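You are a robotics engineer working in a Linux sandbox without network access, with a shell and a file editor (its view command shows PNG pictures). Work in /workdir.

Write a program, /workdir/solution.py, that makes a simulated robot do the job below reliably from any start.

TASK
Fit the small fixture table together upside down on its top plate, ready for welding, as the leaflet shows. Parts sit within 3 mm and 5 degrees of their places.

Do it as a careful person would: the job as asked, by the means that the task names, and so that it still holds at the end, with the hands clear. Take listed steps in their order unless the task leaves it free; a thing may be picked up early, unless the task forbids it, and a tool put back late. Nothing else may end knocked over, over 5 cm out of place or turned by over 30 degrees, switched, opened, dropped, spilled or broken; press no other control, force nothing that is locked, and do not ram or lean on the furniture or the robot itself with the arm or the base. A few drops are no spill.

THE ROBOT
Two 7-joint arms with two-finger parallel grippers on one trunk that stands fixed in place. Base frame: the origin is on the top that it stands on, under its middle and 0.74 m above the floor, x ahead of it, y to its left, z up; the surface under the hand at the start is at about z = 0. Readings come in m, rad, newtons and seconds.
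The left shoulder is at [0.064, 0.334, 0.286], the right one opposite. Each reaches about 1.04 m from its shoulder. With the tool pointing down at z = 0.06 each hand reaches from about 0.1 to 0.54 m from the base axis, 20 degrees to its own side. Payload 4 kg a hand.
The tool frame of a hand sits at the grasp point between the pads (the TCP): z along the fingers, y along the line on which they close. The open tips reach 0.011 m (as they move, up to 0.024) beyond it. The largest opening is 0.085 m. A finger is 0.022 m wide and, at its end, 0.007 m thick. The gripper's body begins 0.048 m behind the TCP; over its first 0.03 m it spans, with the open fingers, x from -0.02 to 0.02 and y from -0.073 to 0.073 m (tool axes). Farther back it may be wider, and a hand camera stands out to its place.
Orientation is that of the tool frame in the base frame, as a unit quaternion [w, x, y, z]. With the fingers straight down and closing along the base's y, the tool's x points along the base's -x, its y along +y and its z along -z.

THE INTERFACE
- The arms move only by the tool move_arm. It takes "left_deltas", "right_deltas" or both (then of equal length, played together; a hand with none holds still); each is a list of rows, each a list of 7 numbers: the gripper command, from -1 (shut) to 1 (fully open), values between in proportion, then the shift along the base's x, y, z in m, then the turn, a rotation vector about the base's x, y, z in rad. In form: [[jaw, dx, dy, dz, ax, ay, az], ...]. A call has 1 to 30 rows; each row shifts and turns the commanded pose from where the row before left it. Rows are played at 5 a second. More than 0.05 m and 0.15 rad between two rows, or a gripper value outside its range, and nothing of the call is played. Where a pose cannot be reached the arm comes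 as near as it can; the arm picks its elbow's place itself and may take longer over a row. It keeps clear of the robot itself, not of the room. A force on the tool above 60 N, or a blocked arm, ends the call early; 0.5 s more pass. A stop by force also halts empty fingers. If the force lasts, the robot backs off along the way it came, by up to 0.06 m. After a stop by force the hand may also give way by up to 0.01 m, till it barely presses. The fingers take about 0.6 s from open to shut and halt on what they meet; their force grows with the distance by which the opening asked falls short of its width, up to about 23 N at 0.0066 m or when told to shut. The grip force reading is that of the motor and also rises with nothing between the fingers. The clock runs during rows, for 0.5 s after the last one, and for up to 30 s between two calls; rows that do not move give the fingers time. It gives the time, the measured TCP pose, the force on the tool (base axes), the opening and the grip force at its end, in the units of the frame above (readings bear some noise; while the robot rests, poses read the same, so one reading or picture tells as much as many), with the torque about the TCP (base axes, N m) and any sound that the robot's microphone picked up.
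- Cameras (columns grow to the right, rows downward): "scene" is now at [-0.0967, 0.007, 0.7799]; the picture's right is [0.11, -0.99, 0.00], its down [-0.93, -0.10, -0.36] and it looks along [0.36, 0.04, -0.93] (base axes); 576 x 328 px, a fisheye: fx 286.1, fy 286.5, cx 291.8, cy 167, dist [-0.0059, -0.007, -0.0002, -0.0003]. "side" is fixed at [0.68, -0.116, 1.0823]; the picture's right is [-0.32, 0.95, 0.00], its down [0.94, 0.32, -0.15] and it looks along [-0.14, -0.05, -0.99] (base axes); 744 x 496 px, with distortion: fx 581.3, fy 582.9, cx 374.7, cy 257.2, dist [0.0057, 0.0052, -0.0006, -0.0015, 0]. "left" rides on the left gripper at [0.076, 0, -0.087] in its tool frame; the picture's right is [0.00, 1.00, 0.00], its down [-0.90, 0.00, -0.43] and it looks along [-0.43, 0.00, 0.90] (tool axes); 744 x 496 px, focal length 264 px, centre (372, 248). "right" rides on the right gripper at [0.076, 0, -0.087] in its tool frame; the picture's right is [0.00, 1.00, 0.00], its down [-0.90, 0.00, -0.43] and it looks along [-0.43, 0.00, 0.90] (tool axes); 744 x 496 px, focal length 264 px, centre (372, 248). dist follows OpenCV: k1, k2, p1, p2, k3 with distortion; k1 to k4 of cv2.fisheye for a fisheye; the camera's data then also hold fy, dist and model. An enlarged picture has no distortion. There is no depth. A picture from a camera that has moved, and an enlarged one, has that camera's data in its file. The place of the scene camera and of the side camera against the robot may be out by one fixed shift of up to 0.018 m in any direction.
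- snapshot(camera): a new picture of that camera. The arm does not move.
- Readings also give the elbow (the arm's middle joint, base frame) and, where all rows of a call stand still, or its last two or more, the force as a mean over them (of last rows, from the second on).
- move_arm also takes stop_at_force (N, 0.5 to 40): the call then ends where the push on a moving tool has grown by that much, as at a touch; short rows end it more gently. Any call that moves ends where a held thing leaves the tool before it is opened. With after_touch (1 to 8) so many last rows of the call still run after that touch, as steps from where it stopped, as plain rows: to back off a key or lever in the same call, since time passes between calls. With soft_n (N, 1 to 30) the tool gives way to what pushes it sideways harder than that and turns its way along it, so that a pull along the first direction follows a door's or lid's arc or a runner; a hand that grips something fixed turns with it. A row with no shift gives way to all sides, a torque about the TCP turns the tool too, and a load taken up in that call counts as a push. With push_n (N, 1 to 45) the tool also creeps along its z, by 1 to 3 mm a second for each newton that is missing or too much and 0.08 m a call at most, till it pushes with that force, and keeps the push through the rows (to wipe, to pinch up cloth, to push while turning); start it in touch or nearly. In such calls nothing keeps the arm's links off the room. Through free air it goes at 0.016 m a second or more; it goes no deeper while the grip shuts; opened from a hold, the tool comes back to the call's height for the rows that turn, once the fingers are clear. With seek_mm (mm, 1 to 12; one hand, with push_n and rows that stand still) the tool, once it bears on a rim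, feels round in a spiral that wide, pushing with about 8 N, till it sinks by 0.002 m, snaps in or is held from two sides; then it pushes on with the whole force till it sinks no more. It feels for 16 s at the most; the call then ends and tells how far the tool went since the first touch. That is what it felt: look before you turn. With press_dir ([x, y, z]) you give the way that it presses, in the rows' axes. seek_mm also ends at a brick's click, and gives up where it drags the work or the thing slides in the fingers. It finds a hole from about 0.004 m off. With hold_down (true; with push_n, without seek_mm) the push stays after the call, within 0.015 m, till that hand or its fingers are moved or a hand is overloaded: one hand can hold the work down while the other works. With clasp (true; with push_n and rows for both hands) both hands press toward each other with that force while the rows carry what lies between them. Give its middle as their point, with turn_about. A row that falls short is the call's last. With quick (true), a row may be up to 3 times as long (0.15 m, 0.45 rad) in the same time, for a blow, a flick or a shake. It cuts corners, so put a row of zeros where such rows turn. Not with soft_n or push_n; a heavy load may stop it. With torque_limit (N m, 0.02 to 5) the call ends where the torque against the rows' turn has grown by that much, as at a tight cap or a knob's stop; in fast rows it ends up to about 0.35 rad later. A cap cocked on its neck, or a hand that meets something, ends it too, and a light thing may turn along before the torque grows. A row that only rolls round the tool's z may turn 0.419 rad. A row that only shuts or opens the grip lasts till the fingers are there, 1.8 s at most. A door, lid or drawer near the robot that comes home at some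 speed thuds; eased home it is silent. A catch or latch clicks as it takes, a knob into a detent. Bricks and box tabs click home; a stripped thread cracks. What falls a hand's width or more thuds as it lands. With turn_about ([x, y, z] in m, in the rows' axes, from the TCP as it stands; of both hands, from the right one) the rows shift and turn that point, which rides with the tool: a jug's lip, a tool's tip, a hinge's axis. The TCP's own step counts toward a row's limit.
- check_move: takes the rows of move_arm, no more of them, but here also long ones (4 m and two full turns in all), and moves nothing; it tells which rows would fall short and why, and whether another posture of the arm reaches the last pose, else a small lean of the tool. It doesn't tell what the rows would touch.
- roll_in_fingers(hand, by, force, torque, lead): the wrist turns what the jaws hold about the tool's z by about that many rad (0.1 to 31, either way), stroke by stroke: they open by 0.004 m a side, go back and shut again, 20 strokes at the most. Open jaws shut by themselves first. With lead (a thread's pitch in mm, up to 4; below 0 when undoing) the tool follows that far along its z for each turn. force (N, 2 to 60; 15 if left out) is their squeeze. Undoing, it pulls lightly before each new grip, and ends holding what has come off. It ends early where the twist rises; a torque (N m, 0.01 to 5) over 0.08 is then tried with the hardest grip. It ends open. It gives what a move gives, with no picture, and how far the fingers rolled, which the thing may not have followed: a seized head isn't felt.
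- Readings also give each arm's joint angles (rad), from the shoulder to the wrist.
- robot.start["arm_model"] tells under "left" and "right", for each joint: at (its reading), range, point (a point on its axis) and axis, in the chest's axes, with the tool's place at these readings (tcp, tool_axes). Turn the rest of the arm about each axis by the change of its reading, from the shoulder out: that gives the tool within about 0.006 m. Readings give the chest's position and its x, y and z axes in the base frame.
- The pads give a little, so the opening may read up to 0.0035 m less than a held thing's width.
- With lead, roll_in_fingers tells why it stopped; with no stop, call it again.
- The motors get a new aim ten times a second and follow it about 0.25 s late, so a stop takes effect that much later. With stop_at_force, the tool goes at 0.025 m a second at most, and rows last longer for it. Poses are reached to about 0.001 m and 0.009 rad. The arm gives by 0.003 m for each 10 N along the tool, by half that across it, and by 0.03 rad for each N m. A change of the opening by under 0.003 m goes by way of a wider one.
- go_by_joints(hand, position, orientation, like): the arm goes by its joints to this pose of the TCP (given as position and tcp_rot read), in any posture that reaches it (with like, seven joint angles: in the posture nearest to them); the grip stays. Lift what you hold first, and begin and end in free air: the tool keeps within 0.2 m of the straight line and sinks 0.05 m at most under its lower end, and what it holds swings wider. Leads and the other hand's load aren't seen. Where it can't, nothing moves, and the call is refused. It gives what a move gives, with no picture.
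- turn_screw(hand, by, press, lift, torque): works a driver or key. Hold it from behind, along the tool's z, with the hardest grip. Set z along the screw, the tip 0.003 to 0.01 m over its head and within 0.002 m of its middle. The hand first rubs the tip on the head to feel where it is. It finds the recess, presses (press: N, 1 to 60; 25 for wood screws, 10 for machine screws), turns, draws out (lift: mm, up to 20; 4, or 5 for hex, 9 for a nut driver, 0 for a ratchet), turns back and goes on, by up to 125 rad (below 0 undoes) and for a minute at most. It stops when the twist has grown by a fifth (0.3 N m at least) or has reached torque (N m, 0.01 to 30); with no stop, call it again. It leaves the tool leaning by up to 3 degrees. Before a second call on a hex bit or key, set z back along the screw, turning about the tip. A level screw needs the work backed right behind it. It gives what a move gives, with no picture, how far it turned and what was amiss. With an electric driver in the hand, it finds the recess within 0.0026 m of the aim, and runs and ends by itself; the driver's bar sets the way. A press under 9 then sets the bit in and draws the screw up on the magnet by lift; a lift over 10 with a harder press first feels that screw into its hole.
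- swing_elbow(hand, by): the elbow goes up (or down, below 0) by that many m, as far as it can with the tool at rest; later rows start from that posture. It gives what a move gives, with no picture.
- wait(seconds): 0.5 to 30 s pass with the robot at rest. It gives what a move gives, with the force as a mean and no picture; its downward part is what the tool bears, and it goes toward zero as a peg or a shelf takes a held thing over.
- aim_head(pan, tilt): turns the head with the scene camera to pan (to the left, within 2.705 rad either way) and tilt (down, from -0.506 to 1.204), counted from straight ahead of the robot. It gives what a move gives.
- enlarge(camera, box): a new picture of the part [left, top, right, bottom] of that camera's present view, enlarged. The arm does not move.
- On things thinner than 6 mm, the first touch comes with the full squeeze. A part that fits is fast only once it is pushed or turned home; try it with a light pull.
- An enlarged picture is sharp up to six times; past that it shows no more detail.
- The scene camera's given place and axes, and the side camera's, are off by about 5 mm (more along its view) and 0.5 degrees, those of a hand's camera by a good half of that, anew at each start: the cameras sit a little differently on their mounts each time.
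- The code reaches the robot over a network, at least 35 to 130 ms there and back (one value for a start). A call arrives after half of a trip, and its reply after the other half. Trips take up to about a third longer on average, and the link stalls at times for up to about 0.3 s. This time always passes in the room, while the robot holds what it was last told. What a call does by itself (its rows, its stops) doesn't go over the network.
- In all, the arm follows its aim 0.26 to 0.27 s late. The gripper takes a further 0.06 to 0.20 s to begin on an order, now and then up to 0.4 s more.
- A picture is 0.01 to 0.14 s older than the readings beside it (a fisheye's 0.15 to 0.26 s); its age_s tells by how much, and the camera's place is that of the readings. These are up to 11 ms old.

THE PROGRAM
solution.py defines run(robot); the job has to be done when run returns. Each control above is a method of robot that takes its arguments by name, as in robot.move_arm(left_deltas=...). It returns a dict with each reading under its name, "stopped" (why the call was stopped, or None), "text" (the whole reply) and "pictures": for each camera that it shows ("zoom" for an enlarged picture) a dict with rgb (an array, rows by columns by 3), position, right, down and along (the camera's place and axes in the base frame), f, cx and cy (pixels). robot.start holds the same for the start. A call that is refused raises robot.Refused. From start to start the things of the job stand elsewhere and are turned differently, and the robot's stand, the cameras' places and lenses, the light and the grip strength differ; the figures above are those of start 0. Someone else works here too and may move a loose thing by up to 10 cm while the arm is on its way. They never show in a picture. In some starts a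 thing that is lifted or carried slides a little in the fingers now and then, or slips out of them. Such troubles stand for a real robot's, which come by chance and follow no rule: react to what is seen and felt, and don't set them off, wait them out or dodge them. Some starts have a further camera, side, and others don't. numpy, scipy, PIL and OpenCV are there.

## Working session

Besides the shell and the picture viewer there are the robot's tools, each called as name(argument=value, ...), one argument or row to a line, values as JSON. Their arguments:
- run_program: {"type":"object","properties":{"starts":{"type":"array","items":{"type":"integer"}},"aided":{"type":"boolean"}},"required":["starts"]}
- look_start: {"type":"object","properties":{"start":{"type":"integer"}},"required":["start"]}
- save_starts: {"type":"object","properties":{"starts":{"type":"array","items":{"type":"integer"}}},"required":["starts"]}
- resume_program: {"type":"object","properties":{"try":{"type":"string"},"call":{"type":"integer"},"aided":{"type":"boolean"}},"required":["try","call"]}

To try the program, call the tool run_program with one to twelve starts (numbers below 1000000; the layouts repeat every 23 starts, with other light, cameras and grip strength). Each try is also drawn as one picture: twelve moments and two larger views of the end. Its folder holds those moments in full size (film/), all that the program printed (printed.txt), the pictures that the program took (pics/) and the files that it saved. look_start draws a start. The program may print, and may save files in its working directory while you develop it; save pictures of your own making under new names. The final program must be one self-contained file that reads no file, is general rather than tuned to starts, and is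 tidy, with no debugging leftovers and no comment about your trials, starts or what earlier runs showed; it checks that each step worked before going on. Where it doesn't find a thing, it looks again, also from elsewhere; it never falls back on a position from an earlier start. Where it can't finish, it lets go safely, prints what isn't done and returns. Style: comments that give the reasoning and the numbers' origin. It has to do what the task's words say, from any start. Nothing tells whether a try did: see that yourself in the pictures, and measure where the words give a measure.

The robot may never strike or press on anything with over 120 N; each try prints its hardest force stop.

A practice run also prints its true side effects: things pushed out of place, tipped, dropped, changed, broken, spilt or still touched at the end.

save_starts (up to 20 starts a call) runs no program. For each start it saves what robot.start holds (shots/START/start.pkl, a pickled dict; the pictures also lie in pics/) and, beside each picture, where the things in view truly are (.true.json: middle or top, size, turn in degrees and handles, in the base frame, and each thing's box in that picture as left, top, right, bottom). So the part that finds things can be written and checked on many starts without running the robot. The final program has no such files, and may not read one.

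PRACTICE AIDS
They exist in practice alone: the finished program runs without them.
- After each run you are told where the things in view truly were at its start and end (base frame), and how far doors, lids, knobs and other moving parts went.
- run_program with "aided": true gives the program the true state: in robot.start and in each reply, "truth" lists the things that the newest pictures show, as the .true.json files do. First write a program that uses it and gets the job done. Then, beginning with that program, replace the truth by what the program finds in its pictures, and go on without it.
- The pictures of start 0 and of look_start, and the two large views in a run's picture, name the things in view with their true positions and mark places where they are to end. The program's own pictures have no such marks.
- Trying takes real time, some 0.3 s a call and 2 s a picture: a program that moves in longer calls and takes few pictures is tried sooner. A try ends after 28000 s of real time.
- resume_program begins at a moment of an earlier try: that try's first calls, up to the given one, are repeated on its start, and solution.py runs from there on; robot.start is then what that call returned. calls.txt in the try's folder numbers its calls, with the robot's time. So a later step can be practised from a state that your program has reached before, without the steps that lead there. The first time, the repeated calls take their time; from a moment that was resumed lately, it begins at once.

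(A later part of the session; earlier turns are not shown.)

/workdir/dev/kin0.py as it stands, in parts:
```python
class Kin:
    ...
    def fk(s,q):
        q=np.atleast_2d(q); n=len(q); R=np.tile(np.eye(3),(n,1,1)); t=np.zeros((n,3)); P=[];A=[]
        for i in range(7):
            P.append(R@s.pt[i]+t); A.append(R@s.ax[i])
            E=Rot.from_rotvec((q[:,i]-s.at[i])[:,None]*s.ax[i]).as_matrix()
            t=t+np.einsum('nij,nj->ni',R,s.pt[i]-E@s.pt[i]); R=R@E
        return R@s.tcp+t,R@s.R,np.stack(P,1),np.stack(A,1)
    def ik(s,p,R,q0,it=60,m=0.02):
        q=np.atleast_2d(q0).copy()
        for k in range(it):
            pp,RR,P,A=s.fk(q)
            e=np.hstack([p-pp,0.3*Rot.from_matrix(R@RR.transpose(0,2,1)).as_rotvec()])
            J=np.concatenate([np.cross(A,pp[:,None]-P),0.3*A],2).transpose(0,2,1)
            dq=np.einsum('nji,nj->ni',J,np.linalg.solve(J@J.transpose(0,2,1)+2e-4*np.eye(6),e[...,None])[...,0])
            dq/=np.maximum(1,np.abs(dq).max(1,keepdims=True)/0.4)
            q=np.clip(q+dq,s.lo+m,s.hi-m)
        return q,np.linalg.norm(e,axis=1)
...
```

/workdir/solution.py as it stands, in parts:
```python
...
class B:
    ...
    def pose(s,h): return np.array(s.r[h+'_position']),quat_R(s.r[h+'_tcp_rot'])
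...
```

```bash
cd /workdir; ls runs/009_start4 runs/009_start4/pics runs/011_start4 runs/008_start4/pics; cat runs/009_start4/printed.txt | head -120; cat shots/4/pics/000_scene.true.json | head -c 3000
```

```text
runs/009_start4:
calls.txt
film.png
hist.pkl
printed.txt
solution.py

runs/011_start4:
calls.txt
film
film.png
pics
printed.txt
solution.py
clear frame [0.503 0.317 0.   ] [0.503 0.335 0.   ]
red leg frame [0.503 0.317 0.058] lean -0.00 roll -0.00 [0. 0. 0.] t 30.4
   inhand grip [-0. -1. 60.] 178.0 0 [0.0, 0.115] 0.0299 [0.2, 0.3, 0.0] [-0.06, -0.37, 0.04]
   q [0.391, 0.578, 0.534, 1.815, -0.377, 0.85, 0.358]
   inhand lift [-0. -0. 60.] 178.0 0 [0.024, 0.139] 0.0299 [0.2, -0.2, -5.5] [0.02, -0.01, 0.0]
   inhand carried [-0.  0. 61.] 180.0 1 [0.152, 0.269] 0.0299 [-0.3, -0.3, -4.5] [-0.01, -0.02, 0.0]
   inhand hover [ 1. -0. 61.] 180.0 0 [0.008, 0.123] 0.0299 [-0.4, -0.1, -5.1] [0.02, 0.02, 0.02]
   try 0 0 from -0.5 1.5 to 0.0 0.8 z 0.4 [-1.5, -0.7, -1.4] [0.11, -0.3, 0.02] True
   placed [0.503, 0.334, 0.058] 180.0 0 [0.0, 0.115] want [0.503 0.335 0.   ]
long rib [0.683 0.175 0.024] lean -0.00 roll -0.00 [1.3 0.6 1. ] t 47.7
   inhand grip [-6.  1. 24.] -90.0 0 [0.004, 0.044] 0.0039 [-0.3, -0.8, -0.1] [-0.03, 0.0, 0.07]
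   q [0.316, 1.038, 0.159, 1.004, -0.155, 1.11, 1.407]
   inhand lift [-7. -0. 24.] -90.0 0 [0.029, 0.069] 0.0039 [-0.1, 0.2, -3.5] [0.01, 0.0, -0.02]
   inhand carried [-6.  0. 25.] 0.0 0 [0.156, 0.197] 0.0039 [0.9, 0.0, -2.9] [-0.02, -0.02, 0.0]
   inhand hover [-7. -1. 24.] 0.0 0 [0.013, 0.055] 0.0039 [-0.1, -0.1, -3.4] [0.01, 0.01, -0.01]
   try 0 0 from 0.5 1.1 to -1.1 -0.3 z 2.9 [-1.4, -0.7, -2.5] [0.02, -0.01, -0.05] True
   try 0 0.7 from 0.3 0.8 to -0.1 0.6 z 4.3 [-1.0, 0.8, -2.7] [0.01, 0.0, 0.07] True
   try 0 -0.7 from 0.3 0.3 to 0.9 -0.2 z 4.5 [0.3, -1.0, -2.7] [0.01, 0.02, 0.06] True
   try 0.8 0 from 0.6 -0.5 to 0.7 -0.1 z 4.5 [-0.5, 0.0, -3.2] [-0.01, -0.06, 0.01] True
   try -0.8 0 from -0.5 0.2 to 0.0 -1.0 z 4.2 [0.2, -0.5, -2.1] [-0.01, -0.02, 0.01] True
   try 0 1.4 from 0.1 2.0 to -0.3 2.3 z 4.6 [-0.1, -0.2, -3.0] [0.02, -0.01, 0.03] True
   try 0 -1.4 from -0.5 -1.1 to 0.0 -1.6 z 4.5 [-0.5, -0.3, -2.4] [-0.03, -0.12, -0.02] True
   placed [0.452, 0.103, 0.007] 0.0 90 [0.005, 0.009] want [0.45   0.0785 0.    ]
long rib [0.728 0.175 0.024] lean -0.00 roll -0.00 [1.3 0.3 1.2] t 83.3
   inhand grip [-8.  0. 24.] -90.0 1 [0.004, 0.044] 0.0039 [-2.0, -0.1, 2.1] [-0.01, 0.04, 0.0]
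   q [0.284, 1.175, 0.155, 0.693, -0.145, 1.285, 1.388]
   inhand lift [-8. -1. 24.] -90.0 1 [0.026, 0.069] 0.0039 [0.7, -0.2, -3.0] [0.0, -0.01, -0.01]
   inhand carried [-8. -0. 23.] 0.0 0 [0.156, 0.199] 0.0039 [0.3, 1.2, -2.8] [-0.02, -0.03, -0.01]
   inhand hover [-8. -1. 24.] 0.0 1 [0.013, 0.056] 0.0039 [0.4, 0.0, -2.5] [-0.01, 0.01, -0.03]
   try 0 0 from 0.9 -0.2 to -0.2 -0.2 z -0.5 [0.8, -0.1, -4.1] [0.05, -0.05, -0.02] True
   placed [0.45, 0.192, 0.021] 0.0 0 [0.001, 0.041] want [0.45   0.1915 0.    ]
long rib [0.772 0.175 0.024] lean 0.05 roll 0.02 [1.4 0.6 1. ] t 107.5
   inhand grip [-10.   0.  23.] -90.0 0 [0.004, 0.044] 0.0041 [-2.0, 0.1, 2.6] [0.1, 0.13, -0.02]
   q [0.218, 1.347, 0.084, 0.293, -0.122, 1.48, 1.381]
   inhand lift [-9.  1. 23.] -90.0 1 [0.027, 0.071] 0.0041 [0.0, 0.7, -3.5] [-0.03, 0.01, -0.01]
   inhand carried [-10.   0.  23.] 0.0 0 [0.156, 0.199] 0.0041 [0.1, -0.1, -2.7] [0.01, -0.03, -0.01]
   inhand hover [-9.  0. 23.] 0.0 0 [0.013, 0.055] 0.0041 [0.5, -0.2, -3.6] [0.0, -0.04, -0.01]
   try 0 0 from 1.3 0.8 to 1.1 0.7 z 3.0 [-0.7, 0.1, -3.1] [0.04, -0.04, -0.03] True
   try 0 0.7 from -0.3 1.1 to -0.2 0.5 z 3.3 [-0.2, -0.4, -2.7] [-0.01, -0.02, 0.02] True
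   try 0 -0.7 from -0.2 -0.4 to 1.1 0.1 z -0.9 [0.7, -0.3, -1.3] [-0.09, 0.16, -0.02] True
   placed [0.45, 0.043, 0.021] 0.0 0 [0.001, 0.041] want [0.45  0.043 0.   ]
long rib [0.817 0.175 0.024] lean -0.00 roll 0.18 [1.3 0.3 1.3] t 136.0
   inhand grip [-8. -0. 22.] -90.0 9 [0.004, 0.044] 0.0039 [-7.9, 0.6, 0.4] [-0.03, 0.3, -0.02]
   q [0.243, 1.323, 0.119, 0.37, -0.084, 1.292, 1.365]
   off  [-0.0044  0.0004 -0.0195] [0.241, 1.332, 0.117, 0.319, -0.082, 1.337, 1.363]
   inhand lift [-8.  0. 22.] -90.0 8 [0.011, 0.053] 0.0039 [-6.4, 1.3, -4.5] [-0.09, 0.27, 0.0]
   off travel [ 0.0096 -0.0001  0.0195] [0.618, 0.377, 0.478, 1.724, -0.15, 1.093, -0.099]
   inhand carried [-8. -0. 22.] 0.0 2 [0.176, 0.219] 0.0039 [-0.5, 0.4, -4.8] [-0.04, -0.05, 0.0]
   inhand hover [-8. -0. 22.] 0.0 1 [0.015, 0.057] 0.0039 [0.7, -0.5, -3.1] [-0.01, -0.02, 0.01]
   try 0 0 from 0.3 -0.7 to -0.6 0.1 z -2.3 [1.7, -0.1, -0.2] [-0.04, 0.25, -0.01] False
   placed [0.45, 0.227, 0.021] 0.0 0 [0.001, 0.041] want [0.45  0.227 0.   ]
short rib [0.217 0.135 0.024] lean -0.00 roll -0.00 [0.7 1.  1. ] t 161.2
   inhand grip [-8.  0. 24.] -90.0 0 [0.004, 0.044] 0.0038 [0.9, -1.1, 1.7] [0.32, 0.0, -0.05]
   q [0.918, 0.456, 0.014, 2.456, -0.03, 0.23, 0.695]
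   inhand lift [-9.  0. 24.] -90.0 0 [0.029, 0.07] 0.0038 [0.8, -0.2, -1.4] [0.02, 0.0, 0.01]
   inhand carried [-8. -0. 24.] -90.0 0 [0.155, 0.195] 0.0038 [0.8, 1.0, -2.8] [-0.03, 0.0, 0.0]
   inhand hover [-9. -0. 24.] -90.0 0 [0.045, 0.086] 0.0038 [0.3, 0.6, -0.9] [0.01, -0.02, 0.01]
   try 0 0 from -0.3 0.0 to -0.3 0.5 z 8.7 [0.4, -0.6, -2.1] [-0.05, 0.0, 0.01] True
   try 0 0.7 from -0.1 0.5 to -0.3 0.3 z 8.4 [-0.5, -0.1, -2.1] [-0.01, 0.0, -0.03] True
   try 0 -0.7 from -0.1 0.1 to 0.7 0.3 z 8.8 [-0.8, -0.2, -3.1] [0.01, 0.01, 0.0] True
   try 0.8 0 from 0.9 0.0 to 0.9 -0.2 z 8.7 [-0.9, 0.7, -1.0] [0.01, -0.03, 0.06] True
   try -0.8 0 from -0.6 -0.6 to -0.9 -0.6 z 8.7 [-0.3, 0.5, -1.8] [-0.06, -0.03, -0.01] True
   try 0 1.4 from -0.6 0.4 to -0.2 0.6 z 8.5 [0.5, -0.8, -1.1] [0.01, -0.01, 0.02] True
   try 0 -1.4 from 0.5 0.4 to 0.6 -0.2 z 8.6 [-0.4, -0.6, -1.5] [-0.06, 0.05, -0.06] True
   placed [0.349, 0.136, 0.028] -90.0 4 [0.001, 0.056] want [0.3485 0.135  0.    ]
short rib [0.172 0.135 0.024] lean -0.10 roll -0.00 [0.4 1.1 1.1] t 194.8
   inhand grip [-4. -0. 25.] -90.0 1 [0.004, 0.044] 0.004 [0.3, -1.0, -0.4] [-0.02, 0.03, 0.05]
   q [1.103, 0.463, -0.012, 2.45, 0.155, 0.323, 0.309]
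   inhand lift [-4.  0. 25.] -90.0 0 [0.028, 0.069] 0.004 [-0.7, -1.0, -2.2] [-0.01, -0.02, 0.0]
   inhand carried [-4.  0. 25.] -90.0 0 [0.154, 0.195] 0.004 [-0.2, 0.7, -2.4] [-0.02, -0.03, -0.03]
   inhand hover [-4. -0. 25.] -90.0 0 [0.044, 0.085] 0.004 [0.4, -0.6, -3.0] [0.02, 0.01, 0.01]
   try 0 0 from -0.3 0.8 to -0.4 -0.2 z 8.8 [-0.2, 0.8, -2.1] [0.0, 0.0, 0.02] True
   try 0 0.7 from -0.8 0.0 to -0.5 0.1 z 8.5 [0.3, 2.8, -2.2] [0.03, 0.01, 0.01] True
   try 0 -0.7 from -0.6 0.2 to -0.4 -0.1 z 8.8 [-0.5, 2.8, -2.5] [0.06, 0.02, -0.01] True
   try 0.8 0 from -0.5 -0.1 to -0.5 0.0 z 8.9 [0.1, 1.3, -2.5] [0.01, 0.02, 0.03] True
   try -0.8 0 from -0.6 -0.2 to -0.7 -0.1 z 8.5 [-0.1, -0.3, -2.4] [-0.01, -0.01, 0.01] True
   try 0 1.4 from -0.4 0.4 to -0.6 0.5 z 8.6 [1.8, 1.6, -1.5] [0.0, -0.1, -0.02] True
   try 0 -1.4 from -0.8 0.4 to -0.5 0.3 z 8.7 [-0.7, 2.4, -1.5] [0.05, 0.01, 0.0] True
   placed [0.551, 0.135, 0.028] -90.0 4 [0.001, 0.056] want [0.5515 0.135  0.    ]
short rib [0.127 0.135 0.024] lean -0.15 roll -0.00 [0.3 0.8 0.8] t 227.5
   inhand grip [-5.  0. 25.] -90.0 0 [0.004, 0.044] 0.0041 [0.0, -0.2, 0.7] [0.05, -0.01, 0.03]
   q [1.244, 0.473, -0.08, 2.456, 0.222, 0.361, 0.038]
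   inhand lift [-5. -0. 24.] -90.0 0 [0.029, 0.07] 0.0041 [-0.2, -0.2, -1.6] [0.02, 0.0, 0.01]
   inhand carried [-5.  0. 25.] -90.0 1 [0.157, 0.2] 0.0041 [-0.1, -0.5, -2.3] [-0.01, -0.03, 0.01]
   inhand hover [-6. -0. 25.] -90.0 0 [0.044, 0.085] 0.0041 [0.2, 0.0, -1.9] [-0.03, 0.01, 0.01]
   try 0 0 from 0.1 -1.0 to -0.6 0.2 z 8.0 [0.2, 0.7, -2.8] [-0.06, -0.01, 0.01] True
   try 0 0.7 from 0.4 -0.1 to 0.1 -0.0 z 8.0 [-0.4, -0.3, -1.5] [-0.04, 0.02, 0.02] True
   try 0 -0.7 from -0.4 -0.3 to -0.0 -0.4 z 8.2 [-1.4, -0.6, -1.0] [-0.03, -0.01, 0.05] True
   try 0.8 0 from 0.5 0.2 to 1.1 0.1 z 8.3 [-0.7, 0.7, -2.1] [0.02, 0.05, 0.12] True
   try -0.8 0 from 0.2 -0.2 to -0.3 -0.3 z 7.9 [0.2, -0.4, -3.0] [-0.04, 0.01, 0.01] True
   try 0 1.4 from -0.6 0.4 to -0.6 0.7 z 8.2 [3.1, -1.1, -1.4] [-0.05, -0.02, -0.05] True
   try 0 -1.4 from 0.2 -0.1 to 0.3 -0.2 z 8.0 [-0.3, -0.9, -2.1] [-0.06, 0.03, -0.03] True
   placed [0.313, 0.136, 0.028] -90.0 4 [0.001, 0.056] want [0.313 0.135 0.   ]
short rib [0.083 0.135 0.024] lean -0.20 roll -0.00 [0.1 1.1 1.1] t 260.3
   inhand grip [-4.  0. 26.] -90.0 1 [0.004, 0.044] 0.0038 [-0.6, 0.4, 0.8] [-0.02, 0.0, 0.05]
   q [1.339, 0.492, -0.182, 2.433, 0.237, 0.426, -0.161]
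   inhand lift [-3. -0. 26.] -90.0 1 [0.028, 0.07] 0.0038 [-0.6, -0.5, -2.7] [-0.05, 0.0, -0.02]
   inhand carried [-4. -0. 25.] -90.0 0 [0.155, 0.197] 0.0038 [0.5, -0.8, -2.6] [-0.01, 0.0, -0.01]
   inhand hover [-4.  1. 26.] -90.0 1 [0.042, 0.085] 0.0038 [0.0, -0.3, -2.7] [0.0, -0.02, -0.02]
   try 0 0 from 0.1 0.4 to 1.0 0.5 z 9.0 [-0.4, 0.0, -2.0] [-0.05, 0.04, 0.01] True
   try 0 0.7 from -0.2 0.5 to 0.1 0.3 z 9.0 [-1.1, -0.7, -2.4] [-0.07, 0.0, 0.0] True
   try 0 -0.7 from 0.0 0.6 to 0.0 0.2 z 8.8 [0.1, -0.1, -2.2] [-0.03, -0.01, 0.0] True
   try 0.8 0 from 0.3 -0.1 to 0.7 -0.2 z 8.8 [0.1, 0.8, -2.0] [-0.03, 0.0, -0.03] True
   try -0.8 0 from -0.5 0.2 to -0.9 -0.1 z 9.1 [-0.7, -1.3, -2.2] [-0.09, 0.01, -0.03] True
   try 0 1.4 from -1.1 0.8 to -0.1 0.7 z 8.6 [1.8, -0.3, -1.9] [-0.04, -0.06, 0.01] True
   try 0 -1.4 from -0.4 0.3 to 0.1 -0.2 z 8.8 [-0.5, -0.3, -2.4] [-0.01, 0.03, 0.02] True
   placed [0.587, 0.137, 0.028] -90.0 4 [0.001, 0.056] want [0.587 0.135 0.   ]
red leg frame [0.503 0.334 0.058] lean -0.00 roll -0.00 [0.  0.9 0.6] t 294.5
   inhand grip [-1. -0. 62.] 180.0 1 [0.0, 0.115] 0.0303 [-1.1, 0.5, 1.6] [0.01, 0.09, -0.02]
   q [0.22, 0.55, 0.33, 1.806, -0.23, 0.822, 0.225]
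   inhand lift [ 0. -0. 62.] 180.0 1 [0.022, 0.138] 0.0303 [0.6, -0.1, -4.0] [0.0, 0.04, 0.0]
   inhand carried [-1.  0. 62.] 90.0 0 [0.15, 0.266] 0.0303 [-0.2, 0.4, -5.1] [0.02, -0.02, 0.01]
   inhand hover [-0.  0. 61.] 90.0 1 [0.048, 0.163] 0.0303 [-0.1, 0.3, -4.3] [-0.02, -0.01, 0.01]
   try 0 0 from -0.7 0.1 to -0.1 -0.2 z 1.6 [0.3, -0.5, -5.2] [-0.04, 0.01, -0.01] True
   try 0 0.7 from 0.2 1.0 to 0.2 0.6 z 1.5 [-0.2, 0.5, -1.9] [-0.11, -0.01, -0.01] True
   try 0 -0.7 from -0.1 0.2 to -0.3 -1.0 z 1.4 [-0.6, 0.2, -2.7] [-0.09, 0.06, -0.07] True
   placed [0.332, 0.136, 0.063] 90.0 0 [0.005, 0.12] want [0.3308 0.135  0.    ]
red leg frame [0.226 0.281 0.058] lean -0.20 roll -0.00 [0.1 1.1 0.2] t 323.5
   inhand grip [11. -0. 58.] 174.0 0 [0.0, 0.115] 0.03 [0.1, -0.6, 0.1] [0.04, 0.04, 0.06]
   q [0.461, 0.201, 0.267, 2.454, -0.112, 0.693, 0.009]
{"time_s": 0.0, "things": [{"name": "long rib", "centre": [0.817, 0.175, 0.024], "size": [0.296, 0.004, 0.04], "yaw": -90.0, "tilt": 0, "foot_top_z": [0.004, 0.044], "box": [291, 49, 361, 70]}, {"name": "short rib", "centre": [0.217, 0.135, 0.024], "size": [0.206, 0.004, 0.04], "yaw": -90.0, "tilt": 0, "foot_top_z": [0.004, 0.044], "box": [258, 179, 326, 204]}, {"name": "long rib", "centre": [0.772, 0.175, 0.024], "size": [0.296, 0.004, 0.04], "yaw": -90.0, "tilt": 0, "foot_top_z": [0.004, 0.044], "box": [287, 54, 359, 77]}, {"name": "short rib", "centre": [0.172, 0.135, 0.024], "size": [0.206, 0.004, 0.04], "yaw": -90.0, "tilt": 0, "foot_top_z": [0.004, 0.044], "box": [251, 193, 322, 218]}, {"name": "long rib", "centre": [0.728, 0.175, 0.024], "size": [0.296, 0.004, 0.04], "yaw": -90.0, "tilt": 0, "foot_top_z": [0.004, 0.044], "box": [283, 61, 359, 84]}, {"name": "short rib", "centre": [0.127, 0.135, 0.024], "size": [0.206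, 0.004, 0.04], "yaw": -90.0, "tilt": 0, "foot_top_z": [0.004, 0.044], "box": [246, 207, 318, 232]}, {"name": "long rib", "centre": [0.683, 0.175, 0.024], "size": [0.296, 0.004, 0.04], "yaw": -90.0, "tilt": 0, "foot_top_z": [0.004, 0.044], "box": [280, 68, 356, 92]}, {"name": "short rib", "centre": [0.083, 0.135, 0.024], "size": [0.206, 0.004, 0.04], "yaw": -90.0, "tilt": 0, "foot_top_z": [0.004, 0.044], "box": [240, 221, 314, 247]}, {"name": "red leg frame", "centre": [0.503, 0.317, 0.058], "size": [0.195, 0.03, 0.115], "yaw": 178.0, "tilt": 0, "foot_top_z": [0.0, 0.115], "box": [246, 68, 279, 130]}, {"name": "red leg frame", "centre": [0.226, 0.281, 0.058], "size": [0.195, 0.03, 0.115], "yaw": 174.0, "tilt": 0, "foot_top_z": [0.0, 0.115], "box": [220, 133, 263, 206]}, {"name": "leaflet", "centre": [0.452, -0.182, 0.133], "size": [0.42, 0.193, 0.265], "yaw": -169.0, "tilt": 0, "foot_top_z": [0.0, 0.265], "box": [369, 52, 464, 222]}, {"name": "slotted top plate", "centre": [0.45, 0.135, 0.003], "size": [0.3, 0.21, 0.005], "yaw": -180.0, "tilt": 0, "foot_top_z": [0.0, 0.005], "box": [267, 95, 350, 180]}]}ls: cannot access 'runs/009_start4/pics': No such file or directory
ls: cannot access 'runs/008_start4/pics': No such file or directory
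```

View /workdir/runs/009_start4/film.png

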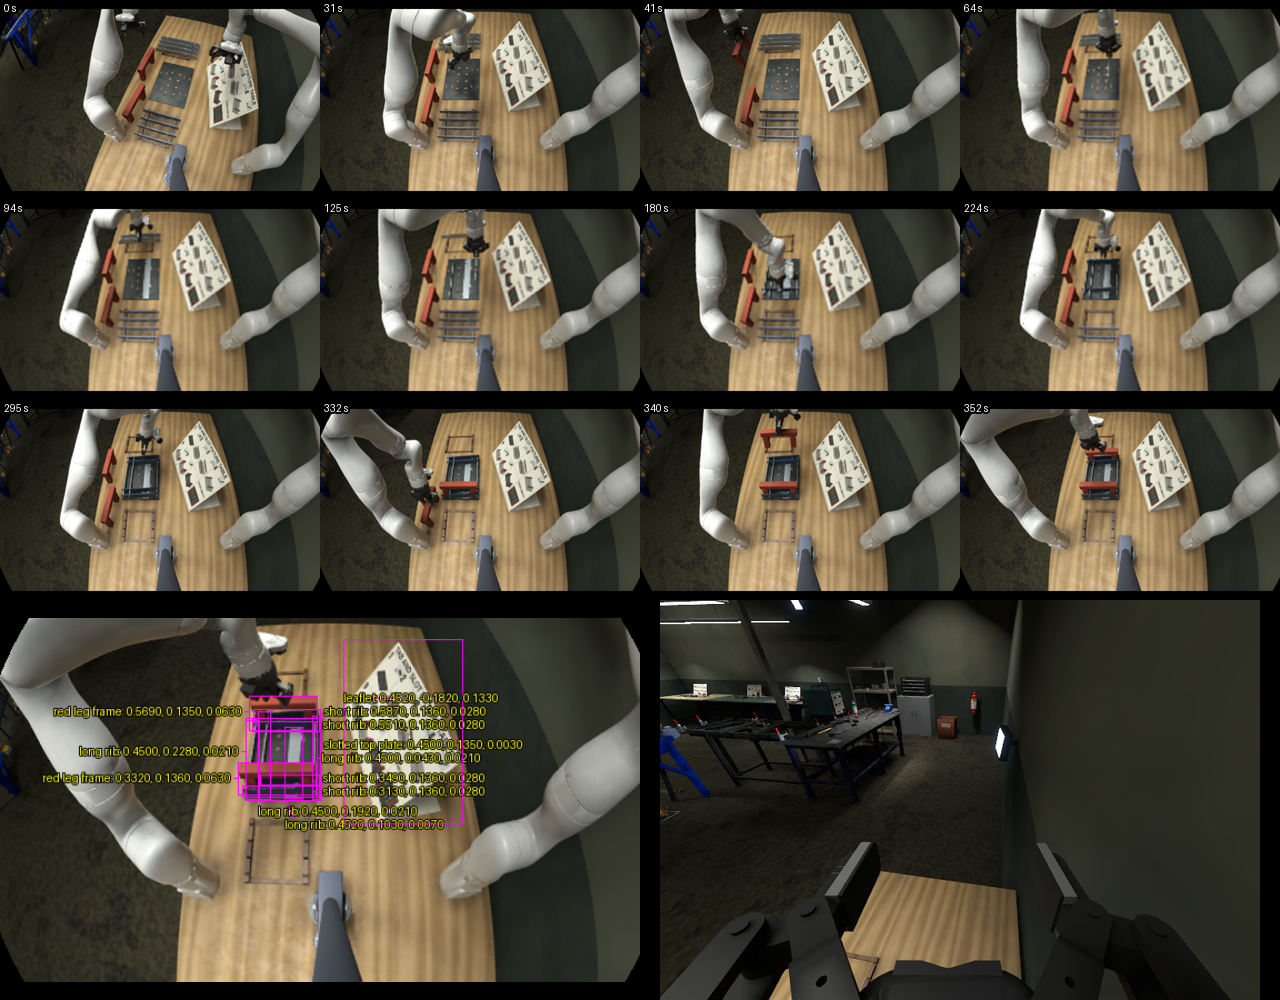

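```bash
cd /workdir; python3 -c "
import pickle,numpy as np
s=pickle.load(open('shots/4/start.pkl','rb'))
print(s.keys()); m=s['arm_model']['left']
for k in m: print(k,m[k])
print(s['text'][:1500])
print({k:(v if k!='rgb' else v.shape) for k,v in s['pictures']['scene'].items()})
"; ls runs/011_start4/pics runs/006_start3/pics | head -30; tail -32 runs/011_start4/printed.txt | cut -c1-260; sed -n 1,12p runs/009_start4/calls.txt | cut -c1-200
```

```text
dict_keys(['stopped', 'text', 'time', 'left_position', 'left_tcp_rot', 'left_contact_force', 'left_moment', 'left_opening', 'left_grasp_force', 'left_joint angles', 'left_elbow', 'right_position', 'right_tcp_rot', 'right_contact_force', 'right_moment', 'right_opening', 'right_grasp_force', 'right_joint angles', 'right_elbow', 'chest position', 'chest axes', 'head pan, tilt', 'pictures', 'arm_model'])
at [0.56688, 0.53721, 1.08036, 1.53188, -0.47979, 1.36066, -2.58571]
range [[-3.05433, 3.05433], [-2.19911, 2.19911], [-3.05433, 3.05433], [0.03491, 2.53073], [-3.05433, 3.05433], [-2.04204, 2.04204], [-3.05433, 3.05433]]
point [[0.06, 0.33, -0.1283], [0.0629, 0.3345, 0.0], [0.1571, 0.2821, 0.1808], [0.2504, 0.2191, 0.3587], [0.4261, 0.3215, 0.3126], [0.5143, 0.376, 0.2906], [0.5146, 0.3759, 0.1231]]
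axis [[0.0, 0.0, -1.0], [0.5371, 0.8435, 0.0], [0.4317, -0.2748, 0.8591], [-0.3864, 0.8043, 0.4514], [0.8313, 0.5157, -0.2073], [-0.5272, 0.8497, -0.0002], [0.0011, 0.0005, -1.0]]
slides [False, False, False, False, False, False, False]
tcp [0.5147, 0.376, -0.0189]
tool_axes [[-1.0, 0.0006, -0.0011], [0.0006, 1.0, 0.0005], [0.0011, 0.0005, -1.0]]
time: 0.0
left_position: [0.5147, 0.376, 0.2669]
left_tcp_rot: [0.001, 0.0, 1.0, 0.0]
left_contact_force: [0.0, -0.3, 1.0]
left_moment: [0.02, 0.0, 0.0]
left_opening: 0.085
left_grasp_force: 0.1
left_joint angles: [0.567, 0.538, 1.08, 1.532, -0.48, 1.361, -2.585]
left_elbow: [0.2504, 0.219, 0.645]
right_position: [0.4505, -0.092, 0.2625]
right_tcp_rot: [0.0, 0.0, 1.0, 0.0]
right_contact_force: [0.3, -0.2, 0.2]
right_moment: [0.0, -0.01, -0.03]
right_opening: 0.0852
right_grasp_force: 0.1
right_joint angles: [0.208, 0.442, -0.506, 1.499, 0.22, 1.258, 2.4]
right_elbow: [0.2352, -0.2994, 0.6687]
chest position: [-0.0001, 0.0001, 0.2858]
chest axes: [[1.0, 0.0, 0.0], [0.0, 1.0, 0.0], [0.0, 0.0, 1.0]]
head pan, tilt: [0.291, 1.059]
{'position': array([-0.0869,  0.0219,  0.7897]), 'right': array([ 0.2876, -0.9578,  0.    ]), 'down': array([-0.8356, -0.2509, -0.4887]), 'along': array([ 0.4681,  0.1405, -0.8724]), 'f': 286.1, 'cx': 291.8, 'cy': 167.0, 'fy': 286.5, 'dist': array([-0.0059, -0.007 , -0.0002, -0.0003]), 'model': 'fisheye', 'age_s': 0.229, 'rgb': (328, 576, 3)}
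runs/011_start4/pics:
056_zoom.json
056_zoom.png
left_joint angles: [0.836, 0.744, 0.421, 1.777, -0.44, 0.712, -0.178]
left_elbow: [0.2574, 0.1236, 0.5928]
right_position: [0.6352, -0.2417, 0.8248]
right_tcp_rot: [-0.048, 0.756, 0.057, 0.65]
right_contact_force: [0.5, 0.4, 0.1]
right_moment: [0.01, 0.0, 0.02]
right_opening: 0.0852
right_grasp_force: 0.1
right_joint angles: [0.154, 0.021, 0.002, 0.998, 0.003, 0.703, -0.002]
right_elbow: [0.07, -0.334, 0.7092]
left joints allow a turn about the tool's z of: [4.538, -3.491]
chest position: [-0.0001, 0.0001, 0.2858]
chest axes: [[1.0, 0.0, 0.0], [0.0, 1.0, 0.0], [0.0, 0.0, 1.0]]
head pan, tilt: [-0.002, 1.098]
case 0 1.2 0 4 touch [-0.3  1.3  4.4] ([0.45, 0.08, 0.025], [0.005, 0.046], 0.0, [([0.45, 0.135], -180.0)])
   wig 0 [-0.8  0.3  1.5] t 2.5 [0.8, -2.8, -2.4] None ([0.45, 0.079, 0.022], [0.002, 0.043], 0.0, [([0.45, 0.135], 180.0)])
   wig 1.2 [0.  0.4 0. ] t 5.0 [2.0, -2.6, 1.6] None ([0.45, 0.079, 0.021], [0.001, 0.041], 0.0, [([0.45, 0.135], 180.0)])
case -1.2 -1.2 0 4 touch [ 0.  -1.2  4.2] ([0.45, 0.077, 0.025], [0.005, 0.045], 0.0, [([0.45, 0.135], 180.0)])
   wig 0 [-0.4 -0.5 -0.2] t 2.4 [0.3, 2.7, 0.5] None ([0.45, 0.078, 0.021], [0.001, 0.041], 0.0, [([0.45, 0.135], 180.0)])
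case 0 0.7 0.6 4 touch [0.  0.5 3.8] ([0.451, 0.079, 0.025], [0.003, 0.046], 1.0, [([0.45, 0.135], 180.0)])
   wig 0 [-0.5  0.1  1.3] t 2.4 [0.7, -1.8, -2.1] None ([0.45, 0.079, 0.022], [0.001, 0.044], 0.0, [([0.45, 0.135], 180.0)])
   wig 1.2 [-0.1  0.2 -0.2] t 4.9 [-0.9, -2.0, -0.6] None ([0.45, 0.079, 0.021], [0.001, 0.041], 0.0, [([0.45, 0.135], 180.0)])
case 1.2 1 0.3 6 touch [ 0.4 -0.   3.1] ([0.451, 0.079, 0.024], [0.004, 0.044], 0.0, [([0.45, 0.135], 180.0)])
   wig 0 [0.  0.2 0.1] t 2.4 [-1.2, 0.3, 2.4] None ([0.45, 0.079, 0.021], [0.001, 0.041], 0.0, [([0.45, 0.135], 180.0)])
case 0 -1.2 0 6 touch [-0.9 -1.   4.2] ([0.45, 0.077, 0.025], [0.005, 0.046], 0.0, [([0.45, 0.135], 180.0)])
   wig 0 [-0.5 -0.3 -0.1] t 2.5 [-0.4, 2.2, 1.1] None ([0.45, 0.078, 0.021], [0.001, 0.041], 0.0, [([0.45, 0.135], -180.0)])
case -1 1 0 3 touch [-0.6 -0.  -0.2] ([0.45, 0.079, 0.021], [0.001, 0.041], 0.0, [([0.45, 0.135], -180.0)])
case 1 -1 0 3 touch [ 0.8 -1.   3.4] ([0.451, 0.078, 0.024], [0.004, 0.045], 0.0, [([0.45, 0.135], -180.0)])
   wig 0 [ 0.5 -0.8  3.1] t 2.5 [-3.1, 0.2, -2.2] None ([0.451, 0.078, 0.024], [0.004, 0.045], 0.0, [([0.45, 0.135], -180.0)])
   wig 1.2 [ 0.6 -0.9  3.2] t 4.9 [-3.4, 0.4, 0.1] None ([0.451, 0.078, 0.024], [0.004, 0.045], 0.0, [([0.45, 0.135], -180.0)])
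   wig -1.2 [ 0.3 -0.8  1.5] t 7.4 [-2.8, 1.3, -3.3] None ([0.45, 0.078, 0.022], [0.002, 0.043], 0.0, [([0.45, 0.135], -180.0)])
   wig 0 [ 0.3 -0.6 -0.2] t 9.8 [-3.2, 0.9, -0.6] None ([0.45, 0.078, 0.021], [0.001, 0.041], 0.0, [([0.45, 0.135], -180.0)])
1 8.3 s go_by_joints
2 16.1 s go_by_joints
3 17.4 s aim_head
4 17.5 s enlarge
5 17.7 s snapshot
6 20.8 s go_by_joints
7 21.0 s snapshot
8 24.0 s move_arm
9 24.1 s snapshot
10 27.2 s move_arm
11 27.4 s snapshot
12 30.4 s move_armls: cannot access 'runs/006_start3/pics': No such file or directory
```

```bash
mkdir -p /workdir/dev/a2 && cd /workdir/dev && cat > a2/core.py <<'EOF'
import numpy as np, cv2, pickle, time
from scipy.spatial.transform import Rotation
UP=np.array([0,0,1.])
def unit(v):
    v=np.asarray(v,float); return v/np.linalg.norm(v)
def turn(v): return Rotation.from_rotvec(np.asarray(v,float)).as_matrix()
def rotvec(R): return Rotation.from_matrix(R).as_rotvec()
def wrap(a): return (a+np.pi)%(2*np.pi)-np.pi
def heading(a): return np.array([np.cos(a),np.sin(a),0.])
def down(yaw,lean=0.,roll=0.):
    c,s=np.cos(yaw),np.sin(yaw)
    return np.array([[c,s,0],[s,-c,0],[0,0,-1.]])@turn([roll,0,0])@turn([0,lean,0])
def yaw_of(R): return np.arctan2(R[0,1],-R[1,1])
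WRIST=0.3095; SPAN=(0.267,0.721)
class Arm:
    def __init__(s,robot,side,note):
        s.robot,s.side,s.note=robot,side,note
        st=robot.start; m=st['arm_model'][side]; C=np.array(st['chest axes']).T; c=np.array(st['chest position'])
        s.at=np.array(m['at']); s.lo,s.hi=np.array(m['range']).T
        s.pt=np.array(m['point'])@C.T+c; s.ax=np.array([unit(a) for a in np.array(m['axis'])@C.T])
        s.tcp=C@np.array(m['tcp'])+c; s.R=Rotation.from_matrix(C@np.array(m['tool_axes']).T).as_matrix()
        s.shoulder=np.r_[s.pt[0][:2],s.pt[1][2]]
        s.jaw=1.; s.take(st); s.aim=s.pose
    def take(s,r,tag=''):
        s.r=r; w,x,y,z=r[s.side+'_tcp_rot']
        s.pose=np.array(r[s.side+'_position']),Rotation.from_quat([x,y,z,w]).as_matrix()
        s.note(s,r,tag)
    def fk(s,q):
        q=np.atleast_2d(q); n=len(q); R=np.tile(np.eye(3),(n,1,1)); t=np.zeros((n,3)); P=[];A=[]
        for i in range(7):
            P.append(R@s.pt[i]+t); A.append(R@s.ax[i])
            E=Rotation.from_rotvec((q[:,i]-s.at[i])[:,None]*s.ax[i]).as_matrix()
            t=t+np.einsum('nij,nj->ni',R,s.pt[i]-E@s.pt[i]); R=R@E
        return R@s.tcp+t,R@s.R,np.stack(P,1),np.stack(A,1)
    def elbow_up(s,p,R):
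        q=np.array([[s.azimuth(p)*np.sign(s.ax[0][2]),0.5,0,1.4,0,1.2,a] for a in (-2,0,2)],float); free=[0,1,3,4,5,6]
        for k in range(50):
            pp,RR,P,A=s.fk(q)
            e=np.hstack([p-pp,0.3*Rotation.from_matrix(R@RR.transpose(0,2,1)).as_rotvec()])
            J=np.concatenate([np.cross(A,pp[:,None]-P),0.3*A],2).transpose(0,2,1)[:,:,free]
            dq=np.einsum('nji,nj->ni',J,np.linalg.solve(J@J.transpose(0,2,1)+2e-4*np.eye(6),e[...,None])[...,0])
            q[:,free]+=dq/np.maximum(1,np.abs(dq).max(1,keepdims=True)/0.4); q=np.clip(q,s.lo+0.02,s.hi-0.02)
        return q[np.argmin(np.linalg.norm(e,axis=1))]
    def by_joints(s,q):
        p,R,_,_=s.fk(q); x,y,z,w=Rotation.from_matrix(R[0]).as_quat().tolist()
        s.take(s.robot.go_by_joints(hand=s.side,position=p[0].tolist(),orientation=[w,x,y,z],like=np.asarray(q,float).tolist()),'joints'); s.aim=s.pose
    def park(s): s.by_joints([-0.15*np.sign(s.shoulder[1]*s.ax[0][2]),0.02,0,1.0,0,0.7,0])
    def azimuth(s,p): return np.arctan2(*(p-s.shoulder)[1::-1])
    def span(s,p,R): return np.linalg.norm(p-WRIST*R[:,2]-s.shoulder)
    def twist(s,p,R): return wrap(yaw_of(R)-s.azimuth(p-WRIST*R[:,2]))
    def within_reach(s,p,R):
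        ax=unit(np.cross(UP,p-s.shoulder))
        for a in np.arange(0,0.8,0.01):
            for sg in (1,-1):
                Q=turn(ax*a*sg)@R
                if SPAN[0]<=s.span(p,Q)<=SPAN[1]: return Q
        return R
    def follow(s,poses,step=0.045,ang=0.14,tag='',**kw):
        p0,R0=s.aim; rows=[]
        for p,R in poses:
            d,w=p-p0,rotvec(R@R0.T)
            n=int(max(1,np.ceil(np.linalg.norm(d)/step),np.ceil(np.linalg.norm(w)/ang)))
            rows+=[[s.jaw,*(d/n).tolist(),*(w/n).tolist()]]*n; p0,R0=p,R
        s.aim=p0,R0
        while rows:
            s.take(s.robot.move_arm(**{s.side+'_deltas':rows[:30]},**kw),tag); rows=rows[30:]
            if s.r['stopped']: break
        if s.r['stopped'] or 'push_n' in kw: s.aim=s.pose
        e=s.pose[0]-s.aim[0]
        if np.linalg.norm(e)>0.002: print('   off',tag,np.round(e*1e3,1),s.r[s.side+'_joint angles'])
        return not s.r['stopped']
    def line(s,a,b):
        (p0,y0,t0),(p1,y1,t1)=a,b
        n=int(max(1,np.ceil(np.linalg.norm(p1-p0)/0.044),np.ceil(abs(y1-y0)/0.135),np.ceil(np.linalg.norm(t1-t0)/0.1))); out=[]
        for t in np.arange(1,n+1)/n:
            p=p0+(p1-p0)*t; out.append((p,s.within_reach(p,down(y0+(y1-y0)*t)@turn(t0+(t1-t0)*t))))
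        return out
    def travel(s,p,R,height,via=None):
        def state(p,R):
            y=yaw_of(R); az=s.azimuth(p); return p,az+wrap(y-az),rotvec(down(y).T@R)
        a,b=state(*s.aim),state(p,R); lift=lambda k:(np.r_[k[0][:2],max(height,k[0][2])],k[1],k[2])
        way=[a,lift(a)]+([] if via is None else [(np.r_[via[:2],height],a[1],b[2])])+[lift(b),b]; out=[]
        for k0,k1 in zip(way,way[1:]):
            if np.linalg.norm(k0[0]-k1[0])+abs(k0[1]-k1[1])+np.linalg.norm(k0[2]-k1[2])>1e-4: out+=s.line(k0,k1)
        return s.follow(out,0.049,0.149,tag='travel') if out else True
    def grip(s,j):
        s.jaw=j; s.follow([s.aim],tag='grip')
EOF
cat > a2/job.py <<'EOF'
class J:
    def __init__(s,robot):
        s.robot=robot; s.log=[]; s.hist=[]; s.truth=robot.start['truth']; s.held=None; s.last=None; s.nlog=0; s.platet=None
        s.arms={h:Arm(robot,h,s.note) for h in('left','right')}; s.prev=None
    def note(s,arm,r,tag):
        s.r=r; s.see(r['truth']); s.hist.append((tag,{k:v for k,v in r.items() if k not in('pictures','arm_model')}))
        ex=[l for l in r['text'].split('\n') if not l.startswith(('left_','right_','chest','head','time','left joints','right joints','stops so','hardest'))]
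        if ex and tag not in('touch','zig',''): print('   !',tag,r['time'],ex[:3])
        if s.held:
            p,R=arm.pose; c=[t for t in r['truth'] if t['name']==s.held]
            if c:
                t=min(c,key=lambda t:np.linalg.norm(t['centre']-p)); k=np.r_[R.T@(t['centre']-p)*1e3,np.degrees(wrap(2*(np.radians(t['yaw'])-yaw_of(R)))/2)]
                if s.last is None or np.abs(k-s.last).max()>1.8 or (t['tilt']>1.5 and tag!='travel'): print('   inhand',tag,r['time'],np.round(k),'tilt',t['tilt'],t['foot_top_z'],r[arm.side+'_opening'],r[arm.side+'_contact_force'],r[arm.side+'_moment']); s.last=k
    def see(s,tr):
        s.truth=tr
        for t in tr:
            if 'plate' in t['name']:
                if s.platet and (np.linalg.norm(np.subtract(t['centre'],s.platet['centre']))>0.0018): print('   PLATE',t['centre'],t['yaw'],s.r['time'])
                s.platet=t
    def snap(s,tag,box=None,c=None):
        c=c or s.arm.side
        r=s.robot.snapshot(camera=c) if box is None else s.robot.enlarge(camera=c,box=box)
        p=dict(r['pictures'][c if box is None else 'zoom']); s.see(r['truth'])
        p['jpg']=cv2.imencode('.jpg',p.pop('rgb')[...,::-1],[cv2.IMWRITE_JPEG_QUALITY,98,cv2.IMWRITE_JPEG_SAMPLING_FACTOR,cv2.IMWRITE_JPEG_SAMPLING_FACTOR_444])[1]
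        s.log.append(dict(tag=tag,cam=c,box=box,pic=p,read={k:v for k,v in s.r.items() if k not in('pictures','truth','arm_model')},truth=r.get('truth'),plate=s.platet))
    def things(s,n):
        if not any(t['name']==n for t in s.truth): s.snap('extra',c='scene')
        return [t for t in s.truth if t['name']==n]
    def near(s,n,p):
        f=lambda t:np.linalg.norm(np.array(t['centre'])[:len(p)]-p)
        if not s.things(n): return None
        if min(map(f,s.things(n)))>0.03: s.snap('extra',c='scene')
        return min(s.things(n),key=f)
    def plate(s):
        y=np.radians(s.platet['yaw']); y=s.yaw+wrap(2*(y-s.yaw))/2; return np.r_[s.platet['centre'][:2],0],y
    def plan(s,c,yaw,z,c2,yaw2,z2,off):
        best=None; a=s.arm
        for f in (0,np.pi):
          for lean in np.arange(-0.4,0.41,0.05):
            for roll in np.arange(-0.16,0.161,0.01):
              R=down(yaw+f,lean,roll); p=np.r_[c[:2],z]+off*heading(yaw+f)-0.033*np.sin(roll)*heading(yaw+f+np.pi/2)
              if not(SPAN[0]<a.span(p,R) and a.span(p-0.02*down(yaw+f,0,roll)[:,2],R)<SPAN[1]): continue
              for g in (0,np.pi):
                p2=np.r_[c2[:2],z2]+off*heading(yaw2+g); R2=down(yaw2+g,lean)
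                if not SPAN[0]<a.span(p2,R2)<SPAN[1]-0.01: continue
                ps=[abs(a.twist(p,R)),abs(a.twist(p2,R2)),abs(a.twist(p2,R))]
                cost=abs(lean)*2+abs(roll)*10+20*max(0,abs(roll)-0.12)+0.1*sum(ps)+5*max(0,max(ps)-2.0)
                if best is None or cost<best[0]: best=(cost,p,R,g,lean,roll,ps,down(yaw+f,0,roll)[:,2])
        return best
    def put(s,n,c,place,fit=True,depth=0):
        a=s.arm; frame='frame' in n; t=s.near(n,c); c=np.array(t['centre']); yaw=np.radians(t['yaw'])
        if t['tilt']>20 or depth>3: print('   CANNOT',t); raise SystemExit
        z=0.118 if frame else 0.048; z2=z+(0 if not fit else 0.005 if frame else -0.003); off=0.0 if frame else 0.008
        c2,yaw2=place()
        _,p,R,g,lean,roll,ps,out=s.plan(c,yaw,z,c2,yaw2,z2,off)
        print(n,c,'lean %.2f roll %.2f'%(lean,roll),np.round(ps,1),'t',s.r['time'])
        a.jaw=0.2 if frame else -0.5; H=0.26 if frame else 0.19
        a.travel(p+(0.1 if frame else 0.12)*UP,R,0.17 if not frame else 0.2); s.snap('above '+n)
        t=s.near(n,c)
        if np.linalg.norm(t['centre']-c)>0.003: print('   MOVED',t); return s.put(n,np.array(t['centre']),place,fit,depth+1)
        a.follow(a.line((a.aim[0],yaw_of(R),rotvec(down(yaw_of(R)).T@R)),(p-0.035*out,yaw_of(R),rotvec(down(yaw_of(R)).T@R))),tag='approach')
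        a.follow([(p,R)],step=0.012,tag='approach')
        t=s.near(n,c)
        if np.linalg.norm(t['centre']-c)>0.004: print('   MOVED late',t); return s.put(n,np.array(t['centre']),place,fit,depth+1)
        s.held=n; s.last=None; a.grip(-1); s.snap('gripped '+n)
        a.follow([(p-0.022*out,a.within_reach(p-0.022*out,R))],step=0.008,tag='lift')
        def goal():
            c2,yaw2=place(); return np.r_[c2[:2],z2]+off*heading(yaw2+g),down(yaw2+g,lean)
        def lost():
            if a.r[a.side+'_opening']<0.002 or (frame and a.r[a.side+'_opening']<0.02):
                print('   DROPPED',a.r['time'],a.r['stopped']); s.held=None; s.snap('dropped'); a.travel(np.r_[a.aim[0][:2],0.3],a.aim[1],0.3); s.snap('dropped'); s.snap('dropped',c='scene'); print(s.things(n)); return True
        p2,R2=goal()
        if not lost(): a.travel(np.r_[p2[:2],H],R2,H,via=c2 if fit else None)
        if s.held is None or lost(): return s.put(n,a.aim[0],place,fit,depth+1)
        s.snap('over '+n); p2,R2=goal()
        up=0.016+(0 if not fit else 0.036 if frame else 0.004 if 'long' in n else 0.036)
        a.follow([(p2+up*UP,R2)],tag='hover')
        if lost(): return s.put(n,a.aim[0],place,fit,depth+1)
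        if fit: s.snap('hover '+n)
        p2,R2=goal(); u,v=down(yaw_of(R2))[:,:2].T
        t=s.near(n,a.pose[0]); sl=(a.pose[0]-t['centre'])@u-off
        if abs(sl)>0.002: print('   slid',sl); p2=p2+sl*u
        a.follow([(p2+up*UP,R2),(p2-0.004*UP,R2)],step=0.005,tag='touch',stop_at_force=5)
        rel=lambda:np.round((a.pose[0]-p2)@np.array([u,v,UP]).T*1e3,1)
        print('   touch',rel(),a.r[a.side+'_contact_force'],a.r[a.side+'_moment'],bool(a.r['stopped']))
        for ox in (0,1.2,-1.2,0,2.2,-2.2):
            t=s.near(n,a.pose[0])
            if not fit or t['foot_top_z'][1]<(0.1215 if frame else 0.0425): break
            path=[np.r_[p2[:2],a.aim[0][2]]+1e-3*(ox*u+y*v) for y in (0.9,1.8,0.9,0,-0.9,-1.8,-0.9,0)]
            a.follow([(q,R2) for q in path],tag='zig',push_n=6,press_dir=[0,0,-1])
            print('   zig',ox,rel(),a.r[a.side+'_contact_force'],a.r[a.side+'_moment'],a.r['stopped'])
        else: print('   NOT SEATED'); s.snap('stuck'); s.snap('stuck',c='scene'); raise SystemExit
        s.held=None; a.grip(0.1 if frame else -0.65); q,Q=a.aim; a.follow([(q+0.03*UP,Q),(q+(0.08 if frame else 0.13)*UP,Q)],step=0.03,tag='leave')
        s.snap('placed '+n); t=s.near(n,p2); print('   placed',t['centre'],t['yaw'],t['tilt'],t['foot_top_z'],'want',np.round(place()[0],4))
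def segdist(a,b): return np.min(np.linalg.norm(a[:,None]-b[None],axis=2))
def run(robot):
    s=J(robot)
    try: job(s)
    except SystemExit: pass
    finally: pickle.dump(s.log,open('log.pkl','wb')); pickle.dump(s.hist,open('hist.pkl','wb'))
def job(s):
    robot=s.robot
    for h in ('left','right'): s.arms[h].park()
    C=np.r_[s.platet['centre'][:2],0]; s.yaw=np.radians(s.platet['yaw']); a=s.arm=s.arms['left' if C[1]>0 else 'right']
    a.take(robot.aim_head(pan=0.0,tilt=1.1)); s.snap('survey',[132,7,452,327],c='scene'); s.snap('survey',c='scene')
    az=a.azimuth(C); a.by_joints(a.elbow_up(C+0.25*UP,down(az,0.3))); s.snap('cal')
    for dy,z,lean in ((-1.3,0.15,0.3),(0,0.10,0.1),(1.3,0.15,0.2)):
        C,_=s.plate(); a.travel(C+z*UP,down(az+dy,lean),0.1); s.snap('cal')
    s.snap('extra',c='scene'); C,yaw=s.plate()
    if np.mean([(np.array(t['centre'])-C)@heading(yaw+np.pi/2) for t in s.things('red leg frame')])<0: s.yaw=yaw=yaw+np.pi
    u,v=heading(yaw),heading(yaw+np.pi/2)
    fr=sorted(s.things('red leg frame'),key=lambda t:-(np.array(t['centre'])-C)@v)
    for t in fr:
        c=np.r_[t['centre'][:2],0]; d=heading(np.radians(t['yaw'])); pts=c+np.linspace(-0.0975,0.0975,20)[:,None]*d
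        keep=[C+0.092*v+k*0.01*v+j*0.028*u for k in range(8) for j in (-1,0,1)]
        for r in s.things('long rib')+s.things('short rib'): keep+=[np.r_[r['centre'][:2],0]+k*0.011*u+j*0.028*v for k in range(-6,7) for j in(-1,0,1)]
        if segdist(pts,np.array(keep))<0.015+0.01:
            o=[np.r_[x['centre'][:2],0] for x in s.things('red leg frame') if np.linalg.norm(np.array(x['centre'])[:2]-c[:2])>0.01][0]
            c2=C+0.2*v+u*(((o-C)@u)+0.225*np.sign((c-o)@u)) if abs((c-o)@u)<0.225 else C+0.2*v+u*((c-C)@u)
            print('clear frame',c,c2); s.put('red leg frame',c+0.058*UP,lambda:(c2,yaw),fit=False); s.snap('extra',c='scene')
    for n,places in (('long rib',[(0,y,0) for y in (-0.0565,0.0565,-0.092,0.092)]),('short rib',[(x,0,np.pi/2) for x in (-0.1015,0.1015,-0.137,0.137)]),('red leg frame',[(x,0,np.pi/2) for x in (-0.11925,0.11925)])):
        s.snap('all',c='scene')
        cs=sorted([np.array(t['centre']) for t in s.things(n)],key=lambda c:np.linalg.norm(c-C))
        for c,(x,y,an) in zip(cs,places):
            def place():
                P,w=s.plate(); return P+x*heading(w)+y*heading(w+np.pi/2),w+an
            s.put(n,c,place)
    a.travel(C+0.25*UP,down(az,0.3),0.25); s.snap('end')
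EOF
cat a2/core.py a2/job.py > ../solution.py; python3 -c "
import numpy as np,sys
sys.path.insert(0,'/workdir'); import solution as S
print(S.yaw_of(S.down(0.7,0.2,0.1)), S.down(0,0,0.1)[:,2])"
```

```text
0.7 [ 0.          0.09983342 -0.99500417]
```

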